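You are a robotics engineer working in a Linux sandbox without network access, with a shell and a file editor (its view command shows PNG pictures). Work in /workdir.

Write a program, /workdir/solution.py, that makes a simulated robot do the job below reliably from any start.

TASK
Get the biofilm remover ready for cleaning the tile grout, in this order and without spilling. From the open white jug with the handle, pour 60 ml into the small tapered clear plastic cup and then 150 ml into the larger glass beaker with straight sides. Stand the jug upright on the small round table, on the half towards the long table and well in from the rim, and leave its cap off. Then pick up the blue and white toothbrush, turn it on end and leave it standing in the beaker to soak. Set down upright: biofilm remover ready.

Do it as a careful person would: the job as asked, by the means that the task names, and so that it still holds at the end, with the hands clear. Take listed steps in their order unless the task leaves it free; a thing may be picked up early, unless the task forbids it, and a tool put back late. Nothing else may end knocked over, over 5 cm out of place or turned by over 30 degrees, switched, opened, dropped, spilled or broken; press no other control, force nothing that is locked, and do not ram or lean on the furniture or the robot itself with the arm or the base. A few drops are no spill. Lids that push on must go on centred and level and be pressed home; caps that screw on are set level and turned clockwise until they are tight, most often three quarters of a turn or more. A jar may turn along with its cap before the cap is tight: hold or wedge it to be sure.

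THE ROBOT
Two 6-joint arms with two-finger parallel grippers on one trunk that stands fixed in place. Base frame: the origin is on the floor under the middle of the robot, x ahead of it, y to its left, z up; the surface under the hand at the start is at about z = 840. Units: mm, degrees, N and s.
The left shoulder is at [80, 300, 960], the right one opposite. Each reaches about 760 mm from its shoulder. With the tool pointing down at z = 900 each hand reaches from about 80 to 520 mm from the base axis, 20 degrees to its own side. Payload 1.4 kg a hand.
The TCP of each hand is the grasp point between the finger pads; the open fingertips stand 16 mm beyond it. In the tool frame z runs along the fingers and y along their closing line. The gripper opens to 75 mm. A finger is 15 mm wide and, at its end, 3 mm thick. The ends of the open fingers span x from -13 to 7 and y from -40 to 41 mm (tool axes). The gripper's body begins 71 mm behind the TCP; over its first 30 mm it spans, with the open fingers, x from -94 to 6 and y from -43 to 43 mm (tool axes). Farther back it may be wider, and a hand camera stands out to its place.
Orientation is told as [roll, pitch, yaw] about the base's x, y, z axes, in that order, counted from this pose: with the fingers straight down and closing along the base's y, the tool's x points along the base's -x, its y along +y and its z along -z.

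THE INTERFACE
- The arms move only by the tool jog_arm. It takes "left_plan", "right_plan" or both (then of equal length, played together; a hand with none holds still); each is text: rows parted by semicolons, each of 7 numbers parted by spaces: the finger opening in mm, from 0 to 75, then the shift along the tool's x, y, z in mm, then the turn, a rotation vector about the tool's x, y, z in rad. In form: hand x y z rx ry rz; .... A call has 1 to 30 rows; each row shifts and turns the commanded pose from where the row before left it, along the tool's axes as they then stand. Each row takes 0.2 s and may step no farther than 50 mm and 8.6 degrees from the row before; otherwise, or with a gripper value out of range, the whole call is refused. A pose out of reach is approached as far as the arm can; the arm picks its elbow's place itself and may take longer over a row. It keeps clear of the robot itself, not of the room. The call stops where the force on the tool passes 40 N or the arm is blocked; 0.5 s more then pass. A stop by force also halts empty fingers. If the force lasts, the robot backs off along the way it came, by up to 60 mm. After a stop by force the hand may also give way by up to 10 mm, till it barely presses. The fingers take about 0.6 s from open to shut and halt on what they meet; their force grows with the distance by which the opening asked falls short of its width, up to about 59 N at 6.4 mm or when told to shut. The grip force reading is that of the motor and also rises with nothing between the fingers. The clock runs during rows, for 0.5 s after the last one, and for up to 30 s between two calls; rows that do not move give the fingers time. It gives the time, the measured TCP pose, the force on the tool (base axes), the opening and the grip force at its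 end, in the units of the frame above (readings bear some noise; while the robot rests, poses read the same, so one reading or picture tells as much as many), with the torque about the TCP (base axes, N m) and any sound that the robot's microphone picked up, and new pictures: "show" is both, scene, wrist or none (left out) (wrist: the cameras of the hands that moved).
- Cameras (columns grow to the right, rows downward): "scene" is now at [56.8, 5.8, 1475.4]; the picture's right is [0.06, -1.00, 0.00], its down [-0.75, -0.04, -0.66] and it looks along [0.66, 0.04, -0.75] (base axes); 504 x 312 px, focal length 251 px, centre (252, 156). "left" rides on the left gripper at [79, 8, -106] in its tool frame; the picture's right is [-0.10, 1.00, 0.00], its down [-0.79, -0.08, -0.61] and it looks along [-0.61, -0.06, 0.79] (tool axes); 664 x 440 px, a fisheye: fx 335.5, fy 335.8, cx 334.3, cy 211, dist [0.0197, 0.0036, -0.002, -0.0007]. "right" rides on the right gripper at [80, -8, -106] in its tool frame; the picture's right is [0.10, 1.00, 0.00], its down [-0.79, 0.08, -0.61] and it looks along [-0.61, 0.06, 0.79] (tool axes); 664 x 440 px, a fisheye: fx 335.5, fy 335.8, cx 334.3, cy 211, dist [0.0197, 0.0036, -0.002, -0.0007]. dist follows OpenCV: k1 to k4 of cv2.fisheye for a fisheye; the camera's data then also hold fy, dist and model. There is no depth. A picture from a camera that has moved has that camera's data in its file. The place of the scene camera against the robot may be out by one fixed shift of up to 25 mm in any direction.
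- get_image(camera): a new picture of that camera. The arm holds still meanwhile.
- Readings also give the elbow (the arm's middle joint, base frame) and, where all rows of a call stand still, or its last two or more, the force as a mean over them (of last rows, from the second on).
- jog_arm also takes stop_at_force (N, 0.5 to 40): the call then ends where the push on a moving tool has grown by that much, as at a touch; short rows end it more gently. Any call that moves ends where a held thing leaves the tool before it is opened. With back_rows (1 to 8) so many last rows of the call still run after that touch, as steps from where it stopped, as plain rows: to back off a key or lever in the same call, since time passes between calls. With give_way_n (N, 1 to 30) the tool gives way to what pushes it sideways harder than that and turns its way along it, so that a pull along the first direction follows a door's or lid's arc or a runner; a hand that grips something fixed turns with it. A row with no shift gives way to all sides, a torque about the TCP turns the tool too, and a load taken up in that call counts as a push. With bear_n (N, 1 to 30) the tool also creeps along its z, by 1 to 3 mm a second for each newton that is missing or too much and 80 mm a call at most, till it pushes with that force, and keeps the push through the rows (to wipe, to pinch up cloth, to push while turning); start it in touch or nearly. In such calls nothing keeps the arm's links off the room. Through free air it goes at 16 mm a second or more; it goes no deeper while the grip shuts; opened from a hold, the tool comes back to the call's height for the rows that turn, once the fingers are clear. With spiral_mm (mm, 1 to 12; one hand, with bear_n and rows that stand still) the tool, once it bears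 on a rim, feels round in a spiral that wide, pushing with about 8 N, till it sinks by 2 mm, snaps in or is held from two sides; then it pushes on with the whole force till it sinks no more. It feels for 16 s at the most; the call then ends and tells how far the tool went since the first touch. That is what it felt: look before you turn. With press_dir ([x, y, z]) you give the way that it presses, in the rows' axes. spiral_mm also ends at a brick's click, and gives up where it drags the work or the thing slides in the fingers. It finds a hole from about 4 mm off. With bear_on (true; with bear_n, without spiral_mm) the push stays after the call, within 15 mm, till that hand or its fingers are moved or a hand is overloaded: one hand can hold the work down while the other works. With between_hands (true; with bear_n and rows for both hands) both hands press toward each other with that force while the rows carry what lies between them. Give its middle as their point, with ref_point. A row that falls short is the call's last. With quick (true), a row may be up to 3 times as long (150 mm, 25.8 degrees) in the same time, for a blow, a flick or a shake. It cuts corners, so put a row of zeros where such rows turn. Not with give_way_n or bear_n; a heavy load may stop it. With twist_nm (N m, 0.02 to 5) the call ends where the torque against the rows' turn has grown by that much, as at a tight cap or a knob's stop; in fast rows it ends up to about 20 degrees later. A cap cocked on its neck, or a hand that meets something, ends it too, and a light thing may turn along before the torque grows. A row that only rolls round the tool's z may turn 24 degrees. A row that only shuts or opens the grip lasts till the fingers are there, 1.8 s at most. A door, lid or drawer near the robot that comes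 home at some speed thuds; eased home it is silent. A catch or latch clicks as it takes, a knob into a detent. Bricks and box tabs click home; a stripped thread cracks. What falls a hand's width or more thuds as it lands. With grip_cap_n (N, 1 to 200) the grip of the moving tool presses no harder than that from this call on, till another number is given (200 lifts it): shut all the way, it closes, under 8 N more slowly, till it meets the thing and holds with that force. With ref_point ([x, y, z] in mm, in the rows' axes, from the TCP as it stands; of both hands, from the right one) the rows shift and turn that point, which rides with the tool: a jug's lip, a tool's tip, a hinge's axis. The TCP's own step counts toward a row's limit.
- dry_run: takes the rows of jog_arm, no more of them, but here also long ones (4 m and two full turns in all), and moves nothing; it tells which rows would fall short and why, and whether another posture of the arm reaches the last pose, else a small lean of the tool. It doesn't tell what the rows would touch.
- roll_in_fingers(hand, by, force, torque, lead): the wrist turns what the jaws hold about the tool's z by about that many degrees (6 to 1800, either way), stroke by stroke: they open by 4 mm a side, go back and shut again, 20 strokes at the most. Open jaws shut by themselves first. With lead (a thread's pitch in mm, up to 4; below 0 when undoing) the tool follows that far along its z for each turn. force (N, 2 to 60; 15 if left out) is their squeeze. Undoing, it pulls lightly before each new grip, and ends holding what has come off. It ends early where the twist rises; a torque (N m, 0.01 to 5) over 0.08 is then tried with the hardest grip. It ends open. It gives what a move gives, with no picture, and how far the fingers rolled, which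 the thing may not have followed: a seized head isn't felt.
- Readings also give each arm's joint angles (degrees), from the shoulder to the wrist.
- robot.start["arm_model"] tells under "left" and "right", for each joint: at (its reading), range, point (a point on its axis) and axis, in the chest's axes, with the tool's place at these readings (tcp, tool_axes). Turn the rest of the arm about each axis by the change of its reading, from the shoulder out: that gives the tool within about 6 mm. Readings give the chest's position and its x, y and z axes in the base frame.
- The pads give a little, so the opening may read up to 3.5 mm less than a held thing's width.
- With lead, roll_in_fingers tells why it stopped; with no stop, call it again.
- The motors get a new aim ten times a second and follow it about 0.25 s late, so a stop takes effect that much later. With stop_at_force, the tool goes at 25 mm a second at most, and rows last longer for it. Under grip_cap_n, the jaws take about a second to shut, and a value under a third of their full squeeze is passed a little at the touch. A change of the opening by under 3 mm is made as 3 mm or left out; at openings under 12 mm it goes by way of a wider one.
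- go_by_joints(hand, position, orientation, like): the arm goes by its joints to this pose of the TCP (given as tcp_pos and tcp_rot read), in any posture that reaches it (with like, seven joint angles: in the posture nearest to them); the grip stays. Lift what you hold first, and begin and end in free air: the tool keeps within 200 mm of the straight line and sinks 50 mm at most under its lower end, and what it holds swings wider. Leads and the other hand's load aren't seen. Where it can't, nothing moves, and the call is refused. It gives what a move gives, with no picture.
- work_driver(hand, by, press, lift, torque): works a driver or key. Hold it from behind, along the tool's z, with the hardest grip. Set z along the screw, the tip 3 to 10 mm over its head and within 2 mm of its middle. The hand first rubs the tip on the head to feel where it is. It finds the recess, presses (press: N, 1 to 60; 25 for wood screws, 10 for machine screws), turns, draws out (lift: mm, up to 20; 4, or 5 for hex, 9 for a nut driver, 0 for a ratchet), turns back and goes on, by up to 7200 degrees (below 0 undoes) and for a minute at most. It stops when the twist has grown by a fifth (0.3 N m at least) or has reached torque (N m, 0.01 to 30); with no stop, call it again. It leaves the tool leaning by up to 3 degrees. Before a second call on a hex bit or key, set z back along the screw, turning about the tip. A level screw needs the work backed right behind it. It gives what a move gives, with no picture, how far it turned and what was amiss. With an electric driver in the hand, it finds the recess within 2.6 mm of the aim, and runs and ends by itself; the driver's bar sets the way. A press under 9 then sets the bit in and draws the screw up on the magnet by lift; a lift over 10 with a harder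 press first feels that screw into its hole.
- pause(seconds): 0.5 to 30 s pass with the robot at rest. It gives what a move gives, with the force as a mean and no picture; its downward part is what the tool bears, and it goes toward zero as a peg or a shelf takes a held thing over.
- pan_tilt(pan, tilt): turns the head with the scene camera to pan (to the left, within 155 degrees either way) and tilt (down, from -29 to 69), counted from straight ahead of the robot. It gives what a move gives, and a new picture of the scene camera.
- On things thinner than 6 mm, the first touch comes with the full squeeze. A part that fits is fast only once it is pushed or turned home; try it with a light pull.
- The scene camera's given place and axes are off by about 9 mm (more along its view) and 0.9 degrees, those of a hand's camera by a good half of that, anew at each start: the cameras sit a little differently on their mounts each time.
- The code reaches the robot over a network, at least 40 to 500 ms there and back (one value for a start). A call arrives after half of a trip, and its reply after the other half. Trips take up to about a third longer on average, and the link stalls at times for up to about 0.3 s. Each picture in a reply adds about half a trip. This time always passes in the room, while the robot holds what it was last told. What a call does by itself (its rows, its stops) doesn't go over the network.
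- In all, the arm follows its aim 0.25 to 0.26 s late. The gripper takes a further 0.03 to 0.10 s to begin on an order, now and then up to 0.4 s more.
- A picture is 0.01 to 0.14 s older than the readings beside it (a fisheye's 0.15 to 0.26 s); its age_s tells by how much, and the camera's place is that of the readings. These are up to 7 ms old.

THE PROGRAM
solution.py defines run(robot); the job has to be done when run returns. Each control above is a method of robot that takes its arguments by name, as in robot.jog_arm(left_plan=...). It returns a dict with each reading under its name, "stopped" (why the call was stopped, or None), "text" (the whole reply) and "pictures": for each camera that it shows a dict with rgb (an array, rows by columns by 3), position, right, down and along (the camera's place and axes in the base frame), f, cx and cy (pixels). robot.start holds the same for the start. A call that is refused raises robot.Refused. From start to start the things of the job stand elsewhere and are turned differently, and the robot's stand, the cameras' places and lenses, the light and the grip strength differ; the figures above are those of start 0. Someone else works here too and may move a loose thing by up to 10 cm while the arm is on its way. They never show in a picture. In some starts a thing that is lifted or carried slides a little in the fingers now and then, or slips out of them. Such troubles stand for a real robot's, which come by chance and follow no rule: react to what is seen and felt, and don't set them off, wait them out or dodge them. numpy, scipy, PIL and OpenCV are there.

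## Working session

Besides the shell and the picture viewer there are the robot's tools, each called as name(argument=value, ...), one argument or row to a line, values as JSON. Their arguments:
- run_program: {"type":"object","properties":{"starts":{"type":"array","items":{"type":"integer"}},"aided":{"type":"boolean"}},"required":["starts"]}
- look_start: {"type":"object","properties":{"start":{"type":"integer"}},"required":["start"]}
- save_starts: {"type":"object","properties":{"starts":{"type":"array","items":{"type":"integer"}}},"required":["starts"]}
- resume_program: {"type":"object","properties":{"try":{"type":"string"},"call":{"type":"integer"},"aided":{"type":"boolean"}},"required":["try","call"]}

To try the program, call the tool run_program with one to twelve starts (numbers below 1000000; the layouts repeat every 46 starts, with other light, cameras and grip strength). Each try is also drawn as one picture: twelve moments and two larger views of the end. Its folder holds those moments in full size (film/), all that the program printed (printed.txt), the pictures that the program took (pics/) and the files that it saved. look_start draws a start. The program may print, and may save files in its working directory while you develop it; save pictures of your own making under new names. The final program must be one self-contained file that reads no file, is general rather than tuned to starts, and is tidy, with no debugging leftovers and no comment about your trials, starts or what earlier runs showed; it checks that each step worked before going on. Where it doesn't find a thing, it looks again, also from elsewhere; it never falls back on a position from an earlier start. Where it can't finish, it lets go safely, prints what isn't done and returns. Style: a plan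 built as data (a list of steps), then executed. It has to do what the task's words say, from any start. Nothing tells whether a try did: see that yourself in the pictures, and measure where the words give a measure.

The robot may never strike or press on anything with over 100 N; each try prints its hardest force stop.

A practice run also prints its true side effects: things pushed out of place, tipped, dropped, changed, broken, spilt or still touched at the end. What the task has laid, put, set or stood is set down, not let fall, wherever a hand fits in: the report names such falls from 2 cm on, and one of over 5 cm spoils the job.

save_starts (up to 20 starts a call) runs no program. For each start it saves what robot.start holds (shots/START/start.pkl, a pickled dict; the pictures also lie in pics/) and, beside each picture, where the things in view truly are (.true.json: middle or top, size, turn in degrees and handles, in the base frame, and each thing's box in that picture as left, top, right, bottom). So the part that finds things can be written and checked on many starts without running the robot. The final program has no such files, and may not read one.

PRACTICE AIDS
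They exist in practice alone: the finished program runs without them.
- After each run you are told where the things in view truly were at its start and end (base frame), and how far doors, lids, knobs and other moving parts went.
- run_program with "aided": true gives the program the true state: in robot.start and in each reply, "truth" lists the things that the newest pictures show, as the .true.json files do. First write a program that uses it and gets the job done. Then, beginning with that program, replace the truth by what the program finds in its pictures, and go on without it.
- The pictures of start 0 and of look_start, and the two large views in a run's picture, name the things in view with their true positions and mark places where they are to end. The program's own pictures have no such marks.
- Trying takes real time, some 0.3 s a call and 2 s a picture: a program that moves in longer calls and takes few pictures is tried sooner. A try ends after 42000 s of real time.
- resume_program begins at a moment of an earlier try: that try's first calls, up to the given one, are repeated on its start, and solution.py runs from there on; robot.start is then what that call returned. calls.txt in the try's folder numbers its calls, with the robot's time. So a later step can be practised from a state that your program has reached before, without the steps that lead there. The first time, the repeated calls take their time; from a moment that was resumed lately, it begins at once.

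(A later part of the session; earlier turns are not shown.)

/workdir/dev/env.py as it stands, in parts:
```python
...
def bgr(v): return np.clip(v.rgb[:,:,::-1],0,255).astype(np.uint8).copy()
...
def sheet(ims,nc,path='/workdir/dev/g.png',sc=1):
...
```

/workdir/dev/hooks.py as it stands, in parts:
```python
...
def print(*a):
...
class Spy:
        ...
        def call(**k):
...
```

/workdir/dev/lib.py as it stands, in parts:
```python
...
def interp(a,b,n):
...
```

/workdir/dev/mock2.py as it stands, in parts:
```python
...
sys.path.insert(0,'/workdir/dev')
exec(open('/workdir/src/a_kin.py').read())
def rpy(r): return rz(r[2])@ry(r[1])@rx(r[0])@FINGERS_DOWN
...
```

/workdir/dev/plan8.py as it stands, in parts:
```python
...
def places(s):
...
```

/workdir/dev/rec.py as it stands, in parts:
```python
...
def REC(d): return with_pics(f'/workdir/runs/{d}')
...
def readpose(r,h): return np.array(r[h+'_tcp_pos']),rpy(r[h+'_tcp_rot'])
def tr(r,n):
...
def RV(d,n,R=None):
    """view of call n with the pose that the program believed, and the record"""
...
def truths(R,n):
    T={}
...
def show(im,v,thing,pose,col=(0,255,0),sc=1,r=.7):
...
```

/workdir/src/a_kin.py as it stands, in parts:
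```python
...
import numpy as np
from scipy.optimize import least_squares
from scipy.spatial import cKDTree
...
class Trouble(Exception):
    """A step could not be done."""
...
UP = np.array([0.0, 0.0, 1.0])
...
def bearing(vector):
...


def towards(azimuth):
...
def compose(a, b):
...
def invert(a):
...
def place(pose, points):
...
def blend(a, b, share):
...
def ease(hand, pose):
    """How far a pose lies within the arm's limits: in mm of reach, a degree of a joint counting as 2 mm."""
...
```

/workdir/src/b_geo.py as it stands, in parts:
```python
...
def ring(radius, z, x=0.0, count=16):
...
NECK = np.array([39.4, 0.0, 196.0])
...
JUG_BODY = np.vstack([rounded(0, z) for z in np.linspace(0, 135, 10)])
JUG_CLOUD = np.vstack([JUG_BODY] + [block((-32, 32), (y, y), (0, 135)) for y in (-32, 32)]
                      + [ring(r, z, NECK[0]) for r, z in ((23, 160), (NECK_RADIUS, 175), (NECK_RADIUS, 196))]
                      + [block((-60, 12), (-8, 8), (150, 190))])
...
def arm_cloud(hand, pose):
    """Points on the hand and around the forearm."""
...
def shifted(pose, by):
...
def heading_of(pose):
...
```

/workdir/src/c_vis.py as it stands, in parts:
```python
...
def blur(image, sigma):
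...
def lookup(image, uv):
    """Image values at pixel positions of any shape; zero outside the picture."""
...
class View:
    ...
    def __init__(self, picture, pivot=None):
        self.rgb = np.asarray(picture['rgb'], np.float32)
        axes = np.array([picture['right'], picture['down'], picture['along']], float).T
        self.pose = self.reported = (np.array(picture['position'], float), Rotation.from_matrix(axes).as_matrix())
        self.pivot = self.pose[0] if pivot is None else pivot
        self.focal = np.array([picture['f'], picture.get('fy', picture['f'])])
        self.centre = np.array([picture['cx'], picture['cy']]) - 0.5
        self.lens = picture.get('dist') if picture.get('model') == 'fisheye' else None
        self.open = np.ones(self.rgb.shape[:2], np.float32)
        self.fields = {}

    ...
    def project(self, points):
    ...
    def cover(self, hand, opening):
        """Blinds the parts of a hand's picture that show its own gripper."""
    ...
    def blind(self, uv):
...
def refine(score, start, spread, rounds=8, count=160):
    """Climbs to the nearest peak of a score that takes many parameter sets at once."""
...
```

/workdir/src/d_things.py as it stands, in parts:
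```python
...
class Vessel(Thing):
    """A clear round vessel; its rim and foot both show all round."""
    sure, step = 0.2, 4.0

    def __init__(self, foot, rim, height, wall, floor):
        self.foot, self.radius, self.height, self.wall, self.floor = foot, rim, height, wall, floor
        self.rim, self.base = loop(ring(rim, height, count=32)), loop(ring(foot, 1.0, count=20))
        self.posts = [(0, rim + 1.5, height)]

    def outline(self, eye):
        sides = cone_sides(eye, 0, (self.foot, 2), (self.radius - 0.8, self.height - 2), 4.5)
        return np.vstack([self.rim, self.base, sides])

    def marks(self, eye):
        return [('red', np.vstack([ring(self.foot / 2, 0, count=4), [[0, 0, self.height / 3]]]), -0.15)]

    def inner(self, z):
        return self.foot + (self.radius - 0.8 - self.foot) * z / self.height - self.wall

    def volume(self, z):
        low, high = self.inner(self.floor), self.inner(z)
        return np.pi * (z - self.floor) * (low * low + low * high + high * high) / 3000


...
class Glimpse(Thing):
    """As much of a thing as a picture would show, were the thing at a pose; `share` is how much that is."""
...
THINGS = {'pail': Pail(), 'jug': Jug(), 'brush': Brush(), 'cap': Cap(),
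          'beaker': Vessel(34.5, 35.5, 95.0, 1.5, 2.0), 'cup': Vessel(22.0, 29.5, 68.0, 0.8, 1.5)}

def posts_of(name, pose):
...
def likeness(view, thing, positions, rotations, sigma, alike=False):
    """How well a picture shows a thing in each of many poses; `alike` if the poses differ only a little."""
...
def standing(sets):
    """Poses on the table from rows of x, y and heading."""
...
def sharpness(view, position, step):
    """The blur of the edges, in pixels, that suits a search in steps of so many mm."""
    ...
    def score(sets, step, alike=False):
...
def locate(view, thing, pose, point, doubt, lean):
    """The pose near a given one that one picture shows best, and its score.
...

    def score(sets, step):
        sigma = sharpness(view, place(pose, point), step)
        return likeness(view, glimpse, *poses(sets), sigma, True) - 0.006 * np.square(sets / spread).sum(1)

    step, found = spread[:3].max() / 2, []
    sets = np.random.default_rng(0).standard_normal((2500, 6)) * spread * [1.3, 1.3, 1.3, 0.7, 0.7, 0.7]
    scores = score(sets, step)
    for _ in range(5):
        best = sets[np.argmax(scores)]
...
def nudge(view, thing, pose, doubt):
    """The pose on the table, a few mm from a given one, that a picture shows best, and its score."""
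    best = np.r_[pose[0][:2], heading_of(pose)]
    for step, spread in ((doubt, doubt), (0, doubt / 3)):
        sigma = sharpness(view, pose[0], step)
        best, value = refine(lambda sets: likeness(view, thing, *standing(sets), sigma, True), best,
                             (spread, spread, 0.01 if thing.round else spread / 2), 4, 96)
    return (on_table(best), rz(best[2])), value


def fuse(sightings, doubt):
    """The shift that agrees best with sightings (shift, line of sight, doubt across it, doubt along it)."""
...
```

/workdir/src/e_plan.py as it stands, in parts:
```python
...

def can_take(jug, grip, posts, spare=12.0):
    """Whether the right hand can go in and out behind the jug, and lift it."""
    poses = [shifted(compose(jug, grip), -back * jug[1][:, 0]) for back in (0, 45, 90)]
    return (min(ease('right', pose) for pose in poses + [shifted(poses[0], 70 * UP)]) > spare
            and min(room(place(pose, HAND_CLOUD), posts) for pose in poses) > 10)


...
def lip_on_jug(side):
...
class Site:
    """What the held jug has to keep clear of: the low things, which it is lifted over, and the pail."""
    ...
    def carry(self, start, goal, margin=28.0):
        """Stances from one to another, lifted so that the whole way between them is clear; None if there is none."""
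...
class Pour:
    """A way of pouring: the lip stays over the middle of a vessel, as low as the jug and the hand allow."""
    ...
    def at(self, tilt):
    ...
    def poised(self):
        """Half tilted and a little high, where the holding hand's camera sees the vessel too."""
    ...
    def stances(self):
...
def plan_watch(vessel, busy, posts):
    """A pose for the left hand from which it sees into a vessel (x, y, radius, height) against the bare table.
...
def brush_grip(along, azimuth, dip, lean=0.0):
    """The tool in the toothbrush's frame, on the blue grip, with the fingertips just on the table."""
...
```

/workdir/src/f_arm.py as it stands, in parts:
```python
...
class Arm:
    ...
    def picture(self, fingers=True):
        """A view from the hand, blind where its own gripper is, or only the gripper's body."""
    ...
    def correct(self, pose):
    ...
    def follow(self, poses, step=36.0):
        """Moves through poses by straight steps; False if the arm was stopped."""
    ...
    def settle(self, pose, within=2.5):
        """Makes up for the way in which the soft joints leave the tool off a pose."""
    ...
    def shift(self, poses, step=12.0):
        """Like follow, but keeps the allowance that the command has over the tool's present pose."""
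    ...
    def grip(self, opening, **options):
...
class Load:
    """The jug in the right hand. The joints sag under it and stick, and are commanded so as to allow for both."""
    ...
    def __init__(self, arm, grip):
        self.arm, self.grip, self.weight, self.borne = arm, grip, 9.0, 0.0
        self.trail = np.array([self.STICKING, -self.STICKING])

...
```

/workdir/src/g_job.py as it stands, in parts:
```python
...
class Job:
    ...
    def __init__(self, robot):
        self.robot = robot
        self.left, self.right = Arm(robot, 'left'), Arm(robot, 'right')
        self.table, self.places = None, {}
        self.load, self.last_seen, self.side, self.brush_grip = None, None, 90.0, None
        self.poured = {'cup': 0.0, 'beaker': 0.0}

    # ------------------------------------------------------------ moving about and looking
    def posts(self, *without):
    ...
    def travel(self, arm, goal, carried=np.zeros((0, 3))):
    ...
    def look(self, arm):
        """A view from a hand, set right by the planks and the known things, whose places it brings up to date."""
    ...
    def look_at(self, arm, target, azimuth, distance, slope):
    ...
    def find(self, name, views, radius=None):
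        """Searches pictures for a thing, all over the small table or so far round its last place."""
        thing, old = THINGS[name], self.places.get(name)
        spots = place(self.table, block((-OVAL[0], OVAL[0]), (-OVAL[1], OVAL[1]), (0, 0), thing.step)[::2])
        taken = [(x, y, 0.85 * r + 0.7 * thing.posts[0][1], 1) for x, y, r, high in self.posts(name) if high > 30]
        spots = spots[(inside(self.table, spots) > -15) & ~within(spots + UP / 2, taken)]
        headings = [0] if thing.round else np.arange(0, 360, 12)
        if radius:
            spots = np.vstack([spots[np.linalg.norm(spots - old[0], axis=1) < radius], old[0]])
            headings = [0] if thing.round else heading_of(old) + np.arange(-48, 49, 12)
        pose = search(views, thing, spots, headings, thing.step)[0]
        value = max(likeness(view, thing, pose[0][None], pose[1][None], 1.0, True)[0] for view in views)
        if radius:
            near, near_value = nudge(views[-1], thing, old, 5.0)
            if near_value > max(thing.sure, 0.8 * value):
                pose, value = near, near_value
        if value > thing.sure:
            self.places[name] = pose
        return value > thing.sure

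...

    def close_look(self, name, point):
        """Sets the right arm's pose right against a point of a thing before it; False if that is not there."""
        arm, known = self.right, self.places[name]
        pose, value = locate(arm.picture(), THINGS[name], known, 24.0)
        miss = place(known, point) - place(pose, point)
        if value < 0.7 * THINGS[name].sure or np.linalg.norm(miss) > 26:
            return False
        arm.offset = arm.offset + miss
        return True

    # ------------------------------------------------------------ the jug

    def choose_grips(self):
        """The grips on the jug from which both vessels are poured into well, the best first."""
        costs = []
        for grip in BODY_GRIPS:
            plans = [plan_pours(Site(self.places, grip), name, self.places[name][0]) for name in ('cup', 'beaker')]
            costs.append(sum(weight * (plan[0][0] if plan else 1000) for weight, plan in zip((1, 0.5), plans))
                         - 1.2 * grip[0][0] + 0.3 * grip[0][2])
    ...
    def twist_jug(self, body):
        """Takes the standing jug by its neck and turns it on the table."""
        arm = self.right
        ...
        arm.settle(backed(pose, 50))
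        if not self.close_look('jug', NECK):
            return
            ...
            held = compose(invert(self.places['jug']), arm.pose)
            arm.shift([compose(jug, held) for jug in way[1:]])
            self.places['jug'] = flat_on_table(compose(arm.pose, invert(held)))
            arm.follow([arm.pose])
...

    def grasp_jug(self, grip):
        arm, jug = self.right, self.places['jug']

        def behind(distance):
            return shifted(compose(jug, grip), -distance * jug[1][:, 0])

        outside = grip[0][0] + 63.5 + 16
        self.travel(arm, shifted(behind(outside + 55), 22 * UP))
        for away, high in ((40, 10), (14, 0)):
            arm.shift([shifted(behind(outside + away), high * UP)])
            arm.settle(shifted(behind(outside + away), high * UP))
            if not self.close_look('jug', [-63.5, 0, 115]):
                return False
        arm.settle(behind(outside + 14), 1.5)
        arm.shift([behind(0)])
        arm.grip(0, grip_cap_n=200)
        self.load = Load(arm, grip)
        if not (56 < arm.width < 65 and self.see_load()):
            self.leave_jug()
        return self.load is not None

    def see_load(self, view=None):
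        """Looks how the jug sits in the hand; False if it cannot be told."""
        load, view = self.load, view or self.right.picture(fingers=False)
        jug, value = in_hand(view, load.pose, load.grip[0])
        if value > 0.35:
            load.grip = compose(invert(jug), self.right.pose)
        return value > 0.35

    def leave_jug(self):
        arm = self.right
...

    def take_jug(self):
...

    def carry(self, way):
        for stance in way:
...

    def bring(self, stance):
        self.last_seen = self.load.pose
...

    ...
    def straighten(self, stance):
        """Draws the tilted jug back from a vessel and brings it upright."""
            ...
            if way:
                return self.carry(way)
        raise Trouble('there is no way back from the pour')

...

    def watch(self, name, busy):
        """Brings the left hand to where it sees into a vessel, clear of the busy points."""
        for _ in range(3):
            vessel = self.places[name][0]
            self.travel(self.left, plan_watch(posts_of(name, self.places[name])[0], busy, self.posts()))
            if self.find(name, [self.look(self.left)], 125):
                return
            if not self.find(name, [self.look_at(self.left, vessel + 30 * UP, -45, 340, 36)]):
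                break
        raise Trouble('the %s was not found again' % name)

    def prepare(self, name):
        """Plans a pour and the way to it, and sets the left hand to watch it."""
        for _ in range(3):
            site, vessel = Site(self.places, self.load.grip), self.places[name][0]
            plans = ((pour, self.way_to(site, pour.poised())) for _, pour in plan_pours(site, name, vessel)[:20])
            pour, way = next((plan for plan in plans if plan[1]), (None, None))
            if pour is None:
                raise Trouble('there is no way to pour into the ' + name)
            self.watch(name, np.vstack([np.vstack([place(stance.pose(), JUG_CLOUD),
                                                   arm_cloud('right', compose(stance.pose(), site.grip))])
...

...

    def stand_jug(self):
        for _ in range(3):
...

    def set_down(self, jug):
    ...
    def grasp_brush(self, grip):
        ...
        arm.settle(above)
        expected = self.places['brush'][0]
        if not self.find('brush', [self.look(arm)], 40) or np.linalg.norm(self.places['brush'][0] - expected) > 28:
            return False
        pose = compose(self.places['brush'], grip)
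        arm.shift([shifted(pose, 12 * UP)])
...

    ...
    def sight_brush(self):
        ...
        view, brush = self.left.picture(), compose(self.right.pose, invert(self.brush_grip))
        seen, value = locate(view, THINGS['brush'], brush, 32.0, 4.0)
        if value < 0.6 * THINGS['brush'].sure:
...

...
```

```bash
cd /workdir; cp -r src bak/src_ctx8a
cat > src/d_x_gauge.py <<'E'


# ---------------------------------------------------------------- watching a vessel fill

class Gauge:
    """Watches a vessel from a resting camera. Against the red table, liquid looks greyer than the empty vessel."""

    def __init__(self, view, vessel, pose):
        self.vessel, self.levels = vessel, np.arange(0, vessel.height - 8, 0.5)
        front, high = bearing(place(invert(pose), view.pose[0])), self.levels[:, None, None]

        def wall(middle, span):
            ways = np.array([towards(middle + aside) for aside in np.linspace(-span, span, 41)])
            return place(pose, vessel.inner(high) * ways + high * UP)

        floor = [ring(k / 10 * vessel.inner(0), vessel.floor, count=4 * k) for k in range(1, 9)]
        self.parts = wall(front + 180, 55), wall(front, 70)[6:50], place(pose, np.vstack(floor))
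        self.zero([view])

    def redness(self, view):
        """How red the far wall, the foot of the near wall and the floor look."""
        light = [np.log(lookup(blur(view.rgb, 0.7), view.project(part)) + 4) for part in self.parts]
        return [part[..., 0] - part[..., 1:].mean(-1) for part in light]

    def zero(self, views):
        self.empty = [np.mean(parts, axis=0) for parts in zip(*map(self.redness, views))]

    def is_gone(self, view):
        """Whether the bare table shows where the vessel stood."""
        return np.percentile((self.redness(view)[1] - self.empty[1]).mean(0), 75) > 0.12

    def read(self, view, before):
        """Volumes, and how well each suits a picture; `before` is what the vessel held when the gauge was zeroed."""
        wall, _, floor = (old - new for old, new in zip(self.empty, self.redness(view)))
        rows, volumes = np.median(wall, axis=1), self.vessel.volume(self.levels)
        padded = np.pad(rows, 10, 'edge')
        edge = np.array([padded[k + 3:k + 10].mean() - padded[k + 11:k + 20].mean() for k in range(len(rows))])
        peak = np.clip(edge / np.maximum(maximum_filter1d(edge, 17), self.vessel.faint), 0, 1) ** 4
        above = np.array([peak[k + 9:k + 60].max(initial=0) for k in range(len(peak))])
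        fit = 0.04 + gaussian_filter1d(np.maximum(peak, volumes < before + 4) * (1 - 0.9 * above), 2.0)
        if not before:
            wet, chance = floor.mean() - np.median(rows) > 0.025, 0.97 - 0.95 * np.exp(-np.maximum(volumes, 0) / 1.5)
            fit *= chance if wet else 1 - chance
        return volumes, fit


class Flow:
    """What has run into a vessel: many guesses at the tilt where the jug begins to pour and at how freely it runs.

    The stream grows with the square of the liquid that stands above the lip.
    """
    COUNT, LAG = 2000, 0.25

    def __init__(self, onset, ml_a_degree, poured, when, tilt):
        self.random = np.random.default_rng(0)
        noise = self.random.standard_normal((3, self.COUNT))
        self.onset, self.ml_a_degree = onset + 3.0 * noise[0], ml_a_degree * np.exp(0.12 * noise[1])
        self.freeness, self.poured = 0.00114 * np.exp(0.3 * noise[2]), np.full(self.COUNT, poured)
        self.time, self.tilts = when, [(when, tilt)]

    @property
    def tilt(self):
        return self.tilts[-1][1]

    def tipped(self, when, tilt):
        """Notes a move of the jug by the time at which its call ended."""
        self.tilts += [(when - 0.5, self.tilt), (when - 0.2, tilt)]

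    def rate(self, tilt, poured):
        return self.freeness * np.maximum(self.ml_a_degree * (tilt - self.onset) - poured, 0) ** 2

    def volumes(self, when):
        poured, times = self.poured, np.linspace(self.time, max(when, self.time), 25)
        for tilt in np.interp(times[1:] - self.LAG, *zip(*self.tilts)):
            poured = poured + (times[1] - times[0]) * self.rate(tilt, poured)
        return poured

    def forecast(self, when):
        """The volume and the stream at a time, if the jug stays as it is."""
        poured = self.volumes(when)
        return float(np.median(poured)), float(np.median(self.rate(self.tilt, poured)))

    def tilt_for(self, stream, when):
        """The tilt that gives about so many ml a second, and by no likely guess much more than twice that."""
        def tilts(rate):
            return self.onset + (self.volumes(when) + np.sqrt(rate / self.freeness)) / self.ml_a_degree

        return min(np.percentile(tilts(stream), 40), np.percentile(tilts(2.2 * stream), 6))

    def weigh(self, when, volumes, fit):
        """Keeps the guesses that suit a reading of the gauge."""
        noise = self.random.standard_normal((4, self.COUNT))
        gain = self.volumes(when) - self.poured
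        poured = np.maximum(self.poured + gain * np.exp(0.2 * noise[0]) + np.minimum(self.poured / 8, 1) * noise[1], 0)
        weights = np.cumsum(np.interp(poured, volumes, fit))
        kept = np.searchsorted(weights, (np.arange(self.COUNT) + 0.5) / self.COUNT * weights[-1])
        self.onset, self.ml_a_degree = self.onset[kept] + 0.1 * noise[2], self.ml_a_degree[kept]
        self.freeness, self.poured, self.time = self.freeness[kept] * np.exp(0.04 * noise[3]), poured[kept], when


class Clock:
    """The robot's time, reckoned on between the replies that tell it; `trip` is what the network takes for a call."""

    def __init__(self, told, trip=0.0):
        self.trip, self.start = trip, told + trip / 2 - time.process_time()

    def now(self):
        return self.start + time.process_time()

    def sleep(self, seconds):
        time.sleep(max(seconds, 0.0))
        self.start += max(seconds, 0.0)
E
python3 - <<'E'
import re
def sub(f,a,b,n=1):
    s=open(f).read(); assert s.count(a)>=1,(f,a); open(f,'w').write(s.replace(a,b) if n==0 else s.replace(a,b,n))
sub('src/a_kin.py','from scipy.optimize','from scipy.ndimage import gaussian_filter1d, maximum_filter1d\nfrom scipy.optimize')
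sub('src/c_vis.py',"        self.open = np.ones","        self.age = picture.get('age_s', 0.0)\n        self.open = np.ones")
f='src/d_things.py'
sub(f,'''    """A clear round vessel; its rim and foot both show all round."""''','''    """A clear round vessel; its rim and foot both show all round. Liquid in it greys the wall by `faint` or more."""''')
sub(f,'''    def __init__(self, foot, rim, height, wall, floor):
        self.foot, self.radius, self.height, self.wall, self.floor = foot, rim, height, wall, floor
''','''    def __init__(self, foot, rim, height, wall, floor, faint):
        self.foot, self.radius, self.height, self.wall, self.floor, self.faint = foot, rim, height, wall, floor, faint
''')
sub(f,"Vessel(34.5, 35.5, 95.0, 1.5, 2.0), 'cup': Vessel(22.0, 29.5, 68.0, 0.8, 1.5)","Vessel(34.5, 35.5, 95.0, 1.5, 2.0, 0.07), 'cup': Vessel(22.0, 29.5, 68.0, 0.8, 1.5, 0.025)")
sub(f,'''    best = np.r_[pose[0][:2], heading_of(pose)]
    for step, spread in ((doubt, doubt), (0, doubt / 3)):
        sigma = sharpness(view, pose[0], step)
        best, value = refine(lambda sets: likeness(view, thing, *standing(sets), sigma, True), best,
                             (spread, spread, 0.01 if thing.round else spread / 2), 4, 96)
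''','''    def score(sets, step):
        far = np.square((sets[:, :2] - pose[0][:2]) / doubt).sum(1)
        return likeness(view, thing, *standing(sets), sharpness(view, pose[0], step), True) - 0.006 * far

    best = np.r_[pose[0][:2], heading_of(pose)]
    for step, spread in ((doubt, doubt), (0, doubt / 3)):
        best, value = refine(lambda s: score(s, step), best, (spread, spread, 0.01 if thing.round else spread / 2), 4, 96)
''')
f='src/e_plan.py'
sub(f,'''def can_take(jug, grip, posts, spare=12.0):
    """Whether the right hand can go in and out behind the jug, and lift it."""
    poses = [shifted(compose(jug, grip), -back * jug[1][:, 0]) for back in (0, 45, 90)]
    return (min(ease('right', pose) for pose in poses + [shifted(poses[0], 70 * UP)]) > spare
''','''def approach(jug, grip):
    """The tool well behind the jug and a little high, just behind it, and in the grip."""
    pose, outside = compose(jug, grip), grip[0][0] + 63.5 + 16
    return [shifted(pose, high * UP - back * jug[1][:, 0]) for back, high in ((outside + 42, 28), (outside + 14, 3), (0, 0))]


def can_take(jug, grip, posts, spare=12.0):
    """Whether the right hand can go in and out behind the jug, and lift it."""
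    poses = approach(jug, grip)
    return (min(ease('right', pose) for pose in poses + [shifted(poses[-1], 70 * UP)]) > spare
''')
f='src/g_job.py'
sub(f,"        self.poured = {'cup': 0.0, 'beaker': 0.0}\n","        self.poured, self.late = {'cup': 0.0, 'beaker': 0.0}, 0.0\n")
sub(f,"max(thing.sure, 0.8 * value)","max(thing.sure, value * (0.8 if isinstance(thing, Vessel) else 1.0))")
s=open(f).read()
def between(a,b,new):
    global s
    i=s.index(a); j=s.index(b,i); s=s[:i]+new+s[j:]
between("    def close_look","    # ------------------------------------------------------------ the jug",'''    def close_look(self, point):
        """Sets the right arm's pose right against a point of the jug before it; False if the jug is not there."""
        arm, known = self.right, self.places['jug']
        seen, value = locate(arm.picture(), THINGS['jug'], known, np.array(point), 12.0, (2.0, 2.0, 1.5))
        miss = place(seen, point) - place(known, point)
        if value < 0.4 or np.linalg.norm(miss) > 45 or abs(miss @ arm.pose[1][:, 1]) > 24:
            return False
        arm.correct(compose(compose(known, invert(seen)), arm.pose))
        return True

''')
s=s.replace("self.close_look('jug', NECK)","self.close_look(NECK)")
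s=s.replace("            arm.shift([compose(jug, held) for jug in way[1:]])\n","            arm.follow([shifted(compose(jug, held), -3 * UP) for jug in way[1:]], 12)\n")
between("    def grasp_jug","    def leave_jug",'''    def grasp_jug(self, grip):
        arm, (far, near, goal) = self.right, approach(self.places['jug'], grip)
        self.travel(arm, far)
        for pose in (far, near):
            arm.shift([pose])
            arm.settle(pose)
            if not self.close_look([-63.5, 0, 115]):
                return False
        arm.settle(near, 1.5)
        arm.shift([goal])
        arm.grip(0, grip_cap_n=200)
        self.load = Load(arm, grip)
        if not (56 < arm.width < 66 and self.see_load() and self.load.grip[0][0] > grip[0][0] - 9):
            self.leave_jug()
        return self.load is not None

    def see_load(self, view=None):
        """Looks how the jug sits in the hand; False if it cannot be told or has slid too far."""
        load, view, jug = self.load, view or self.right.picture(fingers=False), THINGS['jug']
        seen, value = locate(view, jug, load.pose, load.grip[0], (7, 3, 8), (1.5, 4, 0.5))
        if value < 0.85 * load.clear:
            wider = locate(view, jug, load.pose, load.grip[0], (14, 4, 20), (2, 10, 0.5))
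            seen, value = max((seen, value), wider, key=lambda one: one[1])
        if value < 0.45:
            return False
        load.grip, load.clear = compose(invert(seen), self.right.pose), value
        return load.grip[0][0] > -36 and load.grip[0][2] < 152

''')
between("    def carry(self, way)","    def bring",'''    def carry(self, way, wary=True):
        for stance in way:
            self.bring(stance)
            if not self.see_load() and wary:
                raise Trouble('the jug does not sit well in the hand')

''')
s=s.replace("                return self.carry(way)\n","                return self.carry(way, False)\n")
s=s.replace("            self.carry(way)\n            self.set_down(jug)","            self.carry(way, False)\n            self.set_down(jug)")
between("    def watch(self","    def prepare",'''    def watch(self, name, busy):
        """Brings the left hand to where it sees into a vessel, clear of the busy points, and sets it right by that."""
        arm, vessel = self.left, THINGS[name]
        for _ in range(3):
            before = self.places[name][0]
            self.travel(arm, plan_watch(posts_of(name, self.places[name])[0], busy, self.posts()))
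            view = self.look(arm)
            if self.find(name, [view], 125):
                known = self.places[name]
                seen = locate(view, vessel, known, vessel.height / 2 * UP, 3.0, 0.5)[0]
                view.pose = compose(compose(known, invert(seen)), view.pose)
                arm.correct(compose(view.pose, invert(view.mount)))
                return Gauge(view, vessel, known)
            if not self.find(name, [self.look_at(arm, before + 30 * UP, -45, 340, 36)]):
                break
        raise Trouble('the %s was not found again' % name)

''')
between("            self.watch(name, np.vstack","    def stand_jug",'''            gauge = self.watch(name, np.vstack([np.vstack([place(stance.pose(), JUG_CLOUD),
                                                           arm_cloud('right', compose(stance.pose(), site.grip))])
                                                for stance in pour.stances() + way]))
            moved = self.places[name][0] - vessel
            if np.linalg.norm(moved) < 12:
                site = Site(self.places, self.load.grip)
                return Pour(site, name, pour.spot + moved, pour.heading, pour.side), way, gauge
        raise Trouble('the %s does not stay in its place' % name)

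    def sight_lip(self, pour, gauge, stance, doubt):
        """Takes the jug to a stance, and corrects its pose by where both hands' cameras see it against the vessel.

        Returns False if the vessel has left its place.
        """
        self.bring(stance)
        arm, vessel, known, sightings = self.right, THINGS[pour.name], self.places[pour.name], []
        own, watch = arm.picture(fingers=False), self.left.picture()
        if not self.see_load(own):
            raise Trouble('the jug does not sit well in the hand')
        if gauge.is_gone(watch):
            self.find(pour.name, [watch], 125)
            return False
        jug, lip, middle = self.load.pose, lip_on_jug(pour.side), 0.7 * vessel.height * UP
        seen, value = locate(watch, THINGS['jug'], jug, lip, doubt, 2.0)
        if value > 0.38:
            sightings.append((place(seen, lip) - place(jug, lip), place(jug, lip) - watch.pose[0], 2.0, 10.0))
        rot = blend(jug, seen, 0.6 * (value > 0.38))[1]
        own.cover('right', arm.width)
        own.blind(own.project(place(jug, JUG_BODY)))
        seen, value = locate(own, vessel, known, middle, doubt, 1.0)
        if value > 0.25 and Glimpse(own, vessel, seen).share > 0.3:
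            sightings.append((place(known, middle) - place(seen, middle), place(known, middle) - own.pose[0], 3.5, 20.0))
        if not sightings:
            raise Trouble('the jug is not seen over the ' + pour.name)
        arm.correct(compose((place(jug, lip) + fuse(sightings, doubt) - rot @ lip, rot), self.load.grip))
        return True

    def dose(self, pour, gauge, amount):
        """Tips the jug until it runs, watches the level rise and tips it back in time; tops up what is missing."""
        arm, name, before = self.right, pour.name, self.poured[pour.name]
        arm.wait(0.5)
        clock = Clock(arm.time)
        gauge.zero([self.left.picture() for _ in range(3)])
        arm.wait(0.5)
        clock = Clock(arm.time, max(0.04, (arm.time - 0.5 - clock.now()) / 5.5))
        trip, onset = clock.trip, pour.onset + self.late
        flow = Flow(onset - before / pour.ml_a_degree, pour.ml_a_degree, before, arm.time, self.stance(pour.side).tilt)

        def tip(tilt):
            self.bring(pour.at(tilt))
            flow.tipped(arm.time, self.stance(pour.side).tilt)
            clock.__init__(arm.time, trip)

        def read(after):
            clock.sleep(after)
            view = self.left.picture()
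            flow.weigh(clock.now() + trip / 2 - view.age, *gauge.read(view, before))
            clock.start += 1.5 * trip
            self.poured[name] = flow.forecast(clock.now())[0]

        for _ in range(3):
            moved = False
            for _ in range(50):
                poured, stream = flow.forecast(clock.now() + trip / 2 + 0.35 + Flow.LAG)
                wait = max(0.0, (0.45 - trip) if moved else (0.3 - 1.5 * trip))
                if amount - poured < max(stream * (wait + 1.5 * trip + 0.2), 0.02 * amount):
                    clock.sleep(min((amount - poured) / max(stream, 1.0), 2.0))
                    break
                wanted = np.clip((amount - poured) / (1.6 + 2 * trip), 6.0, 6 + amount / 7.5)
                tilt = min(flow.tilt_for(wanted, clock.now() + 1.0), flow.tilt + 4, pour.onset + 16)
                moved = not moved and tilt > flow.tilt + 0.9 and amount - poured > stream * (1.4 + 2 * trip)
                if moved:
                    tip(tilt)
                else:
                    read(wait)
            tip(flow.tilt - 10)
            for after in (0.8, 0.3, 0.3):
                read(after)
            if self.poured[name] > 0.93 * amount:
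                break
        self.late = 0.7 * (float(np.median(flow.onset)) + before / pour.ml_a_degree - pour.onset)

    def pour(self, name, amount):
        for _ in range(3):
            if self.poured[name] > 0.85 * amount:
                return
            self.take_jug()
            pour, way, gauge = self.prepare(name)
            self.side = pour.side
            self.carry(way[:-1])
            aims = (way[-1], 12.0), (pour.poised(), 6.0), (pour.at(pour.onset + self.late - 10), 5.0)
            if all(self.sight_lip(pour, gauge, stance, doubt) for stance, doubt in aims):
                self.dose(pour, gauge, amount)
            self.carry([pour.poised()], False)
            self.straighten(pour.poised())
        if self.poured[name] < 0.85 * amount:
            raise Trouble('too little has run into the ' + name)

''')
s=s.replace('''        expected = self.places['brush'][0]
        if not self.find('brush', [self.look(arm)], 40) or np.linalg.norm(self.places['brush'][0] - expected) > 28:
            return False
''','''        expected = self.places['brush'][0]
        if not self.find('brush', [arm.picture()], 40) or np.linalg.norm(self.places['brush'][0] - expected) > 28:
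            return False
''')
s=s.replace("locate(view, THINGS['brush'], brush, 32.0, 4.0)","locate(view, THINGS['brush'], brush, self.brush_grip[0], 12.0, 4.0)")
open(f,'w').write(s)
sub('src/f_arm.py',"        self.arm, self.grip, self.weight, self.borne = arm, grip, 9.0, 0.0\n","        self.arm, self.grip, self.weight, self.borne, self.clear = arm, grip, 9.0, 0.0, 0.7\n")
E
cat > dev/t_brush.py <<'E'
exec(open('/workdir/dev/rec.py').read())
ims=[]
for d in sys.argv[1:]:
    R=REC(d)
    for r in R:
        if 'pic' in r and 'sight_brush' in r['stack']:
            v,_=RV(d,r['n'],R); last=[x for x in R if x['n']<=r['n'] and 'time_s' in x][-1]; rd=readpose(last,'right')
            tool=(rd[0]+r['fix']['right'][0],rd[1]@r['fix']['right'][1]); b=compose(tool,invert(r['brush_grip'])); t=tr(r,'brush')
            seen,val=locate(v,THINGS['brush'],b,r['brush_grip'][0],12,4); T=truths(R,r['n']); off=r['places']['beaker'][0]-T['beaker'][0]
            print(d,r['n'],'%.2f'%val,'share %.2f'%Glimpse(v,THINGS['brush'],b).share,'believed err',t and b[0]-off-t['centre'],'seen err',t and seen[0]-off-t['centre'],t and t['tilt'])
            im=bgr(v); show(im,v,THINGS['brush'],b,(0,0,255)); show(im,v,THINGS['brush'],seen); show(im,v,THINGS['beaker'],r['places']['beaker'],(255,255,0)); ims.append(im[::-1,::-1])
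sheet(ims,3)
E
python3 dev/t_brush.py 025_start{2,19,26}
```

```text
025_start2 190 0.78 share 0.39 believed err [-6.  12.1  2.2] seen err [ 4.6  4.4 17.7] 91
025_start2 193 0.74 share 0.39 believed err [-5.6 12.7  2.1] seen err [ 4.7  4.1 15.8] 91
025_start19 145 0.92 share 0.39 believed err [17.   6.4 10.6] seen err [ 39.7 -13.4  21.3] 92
025_start19 146 0.90 share 0.39 believed err [17.   6.4 10.6] seen err [33.8 -9.9 18. ] 92
025_start26 220 0.54 share 0.33 believed err [ 8.4  9.2 11.6] seen err [ 27.3 -16.    8.1] 89
025_start26 223 0.57 share 0.39 believed err [ 8.6  9.4 11.6] seen err [ 31.6 -18.7  14.3] 89
```

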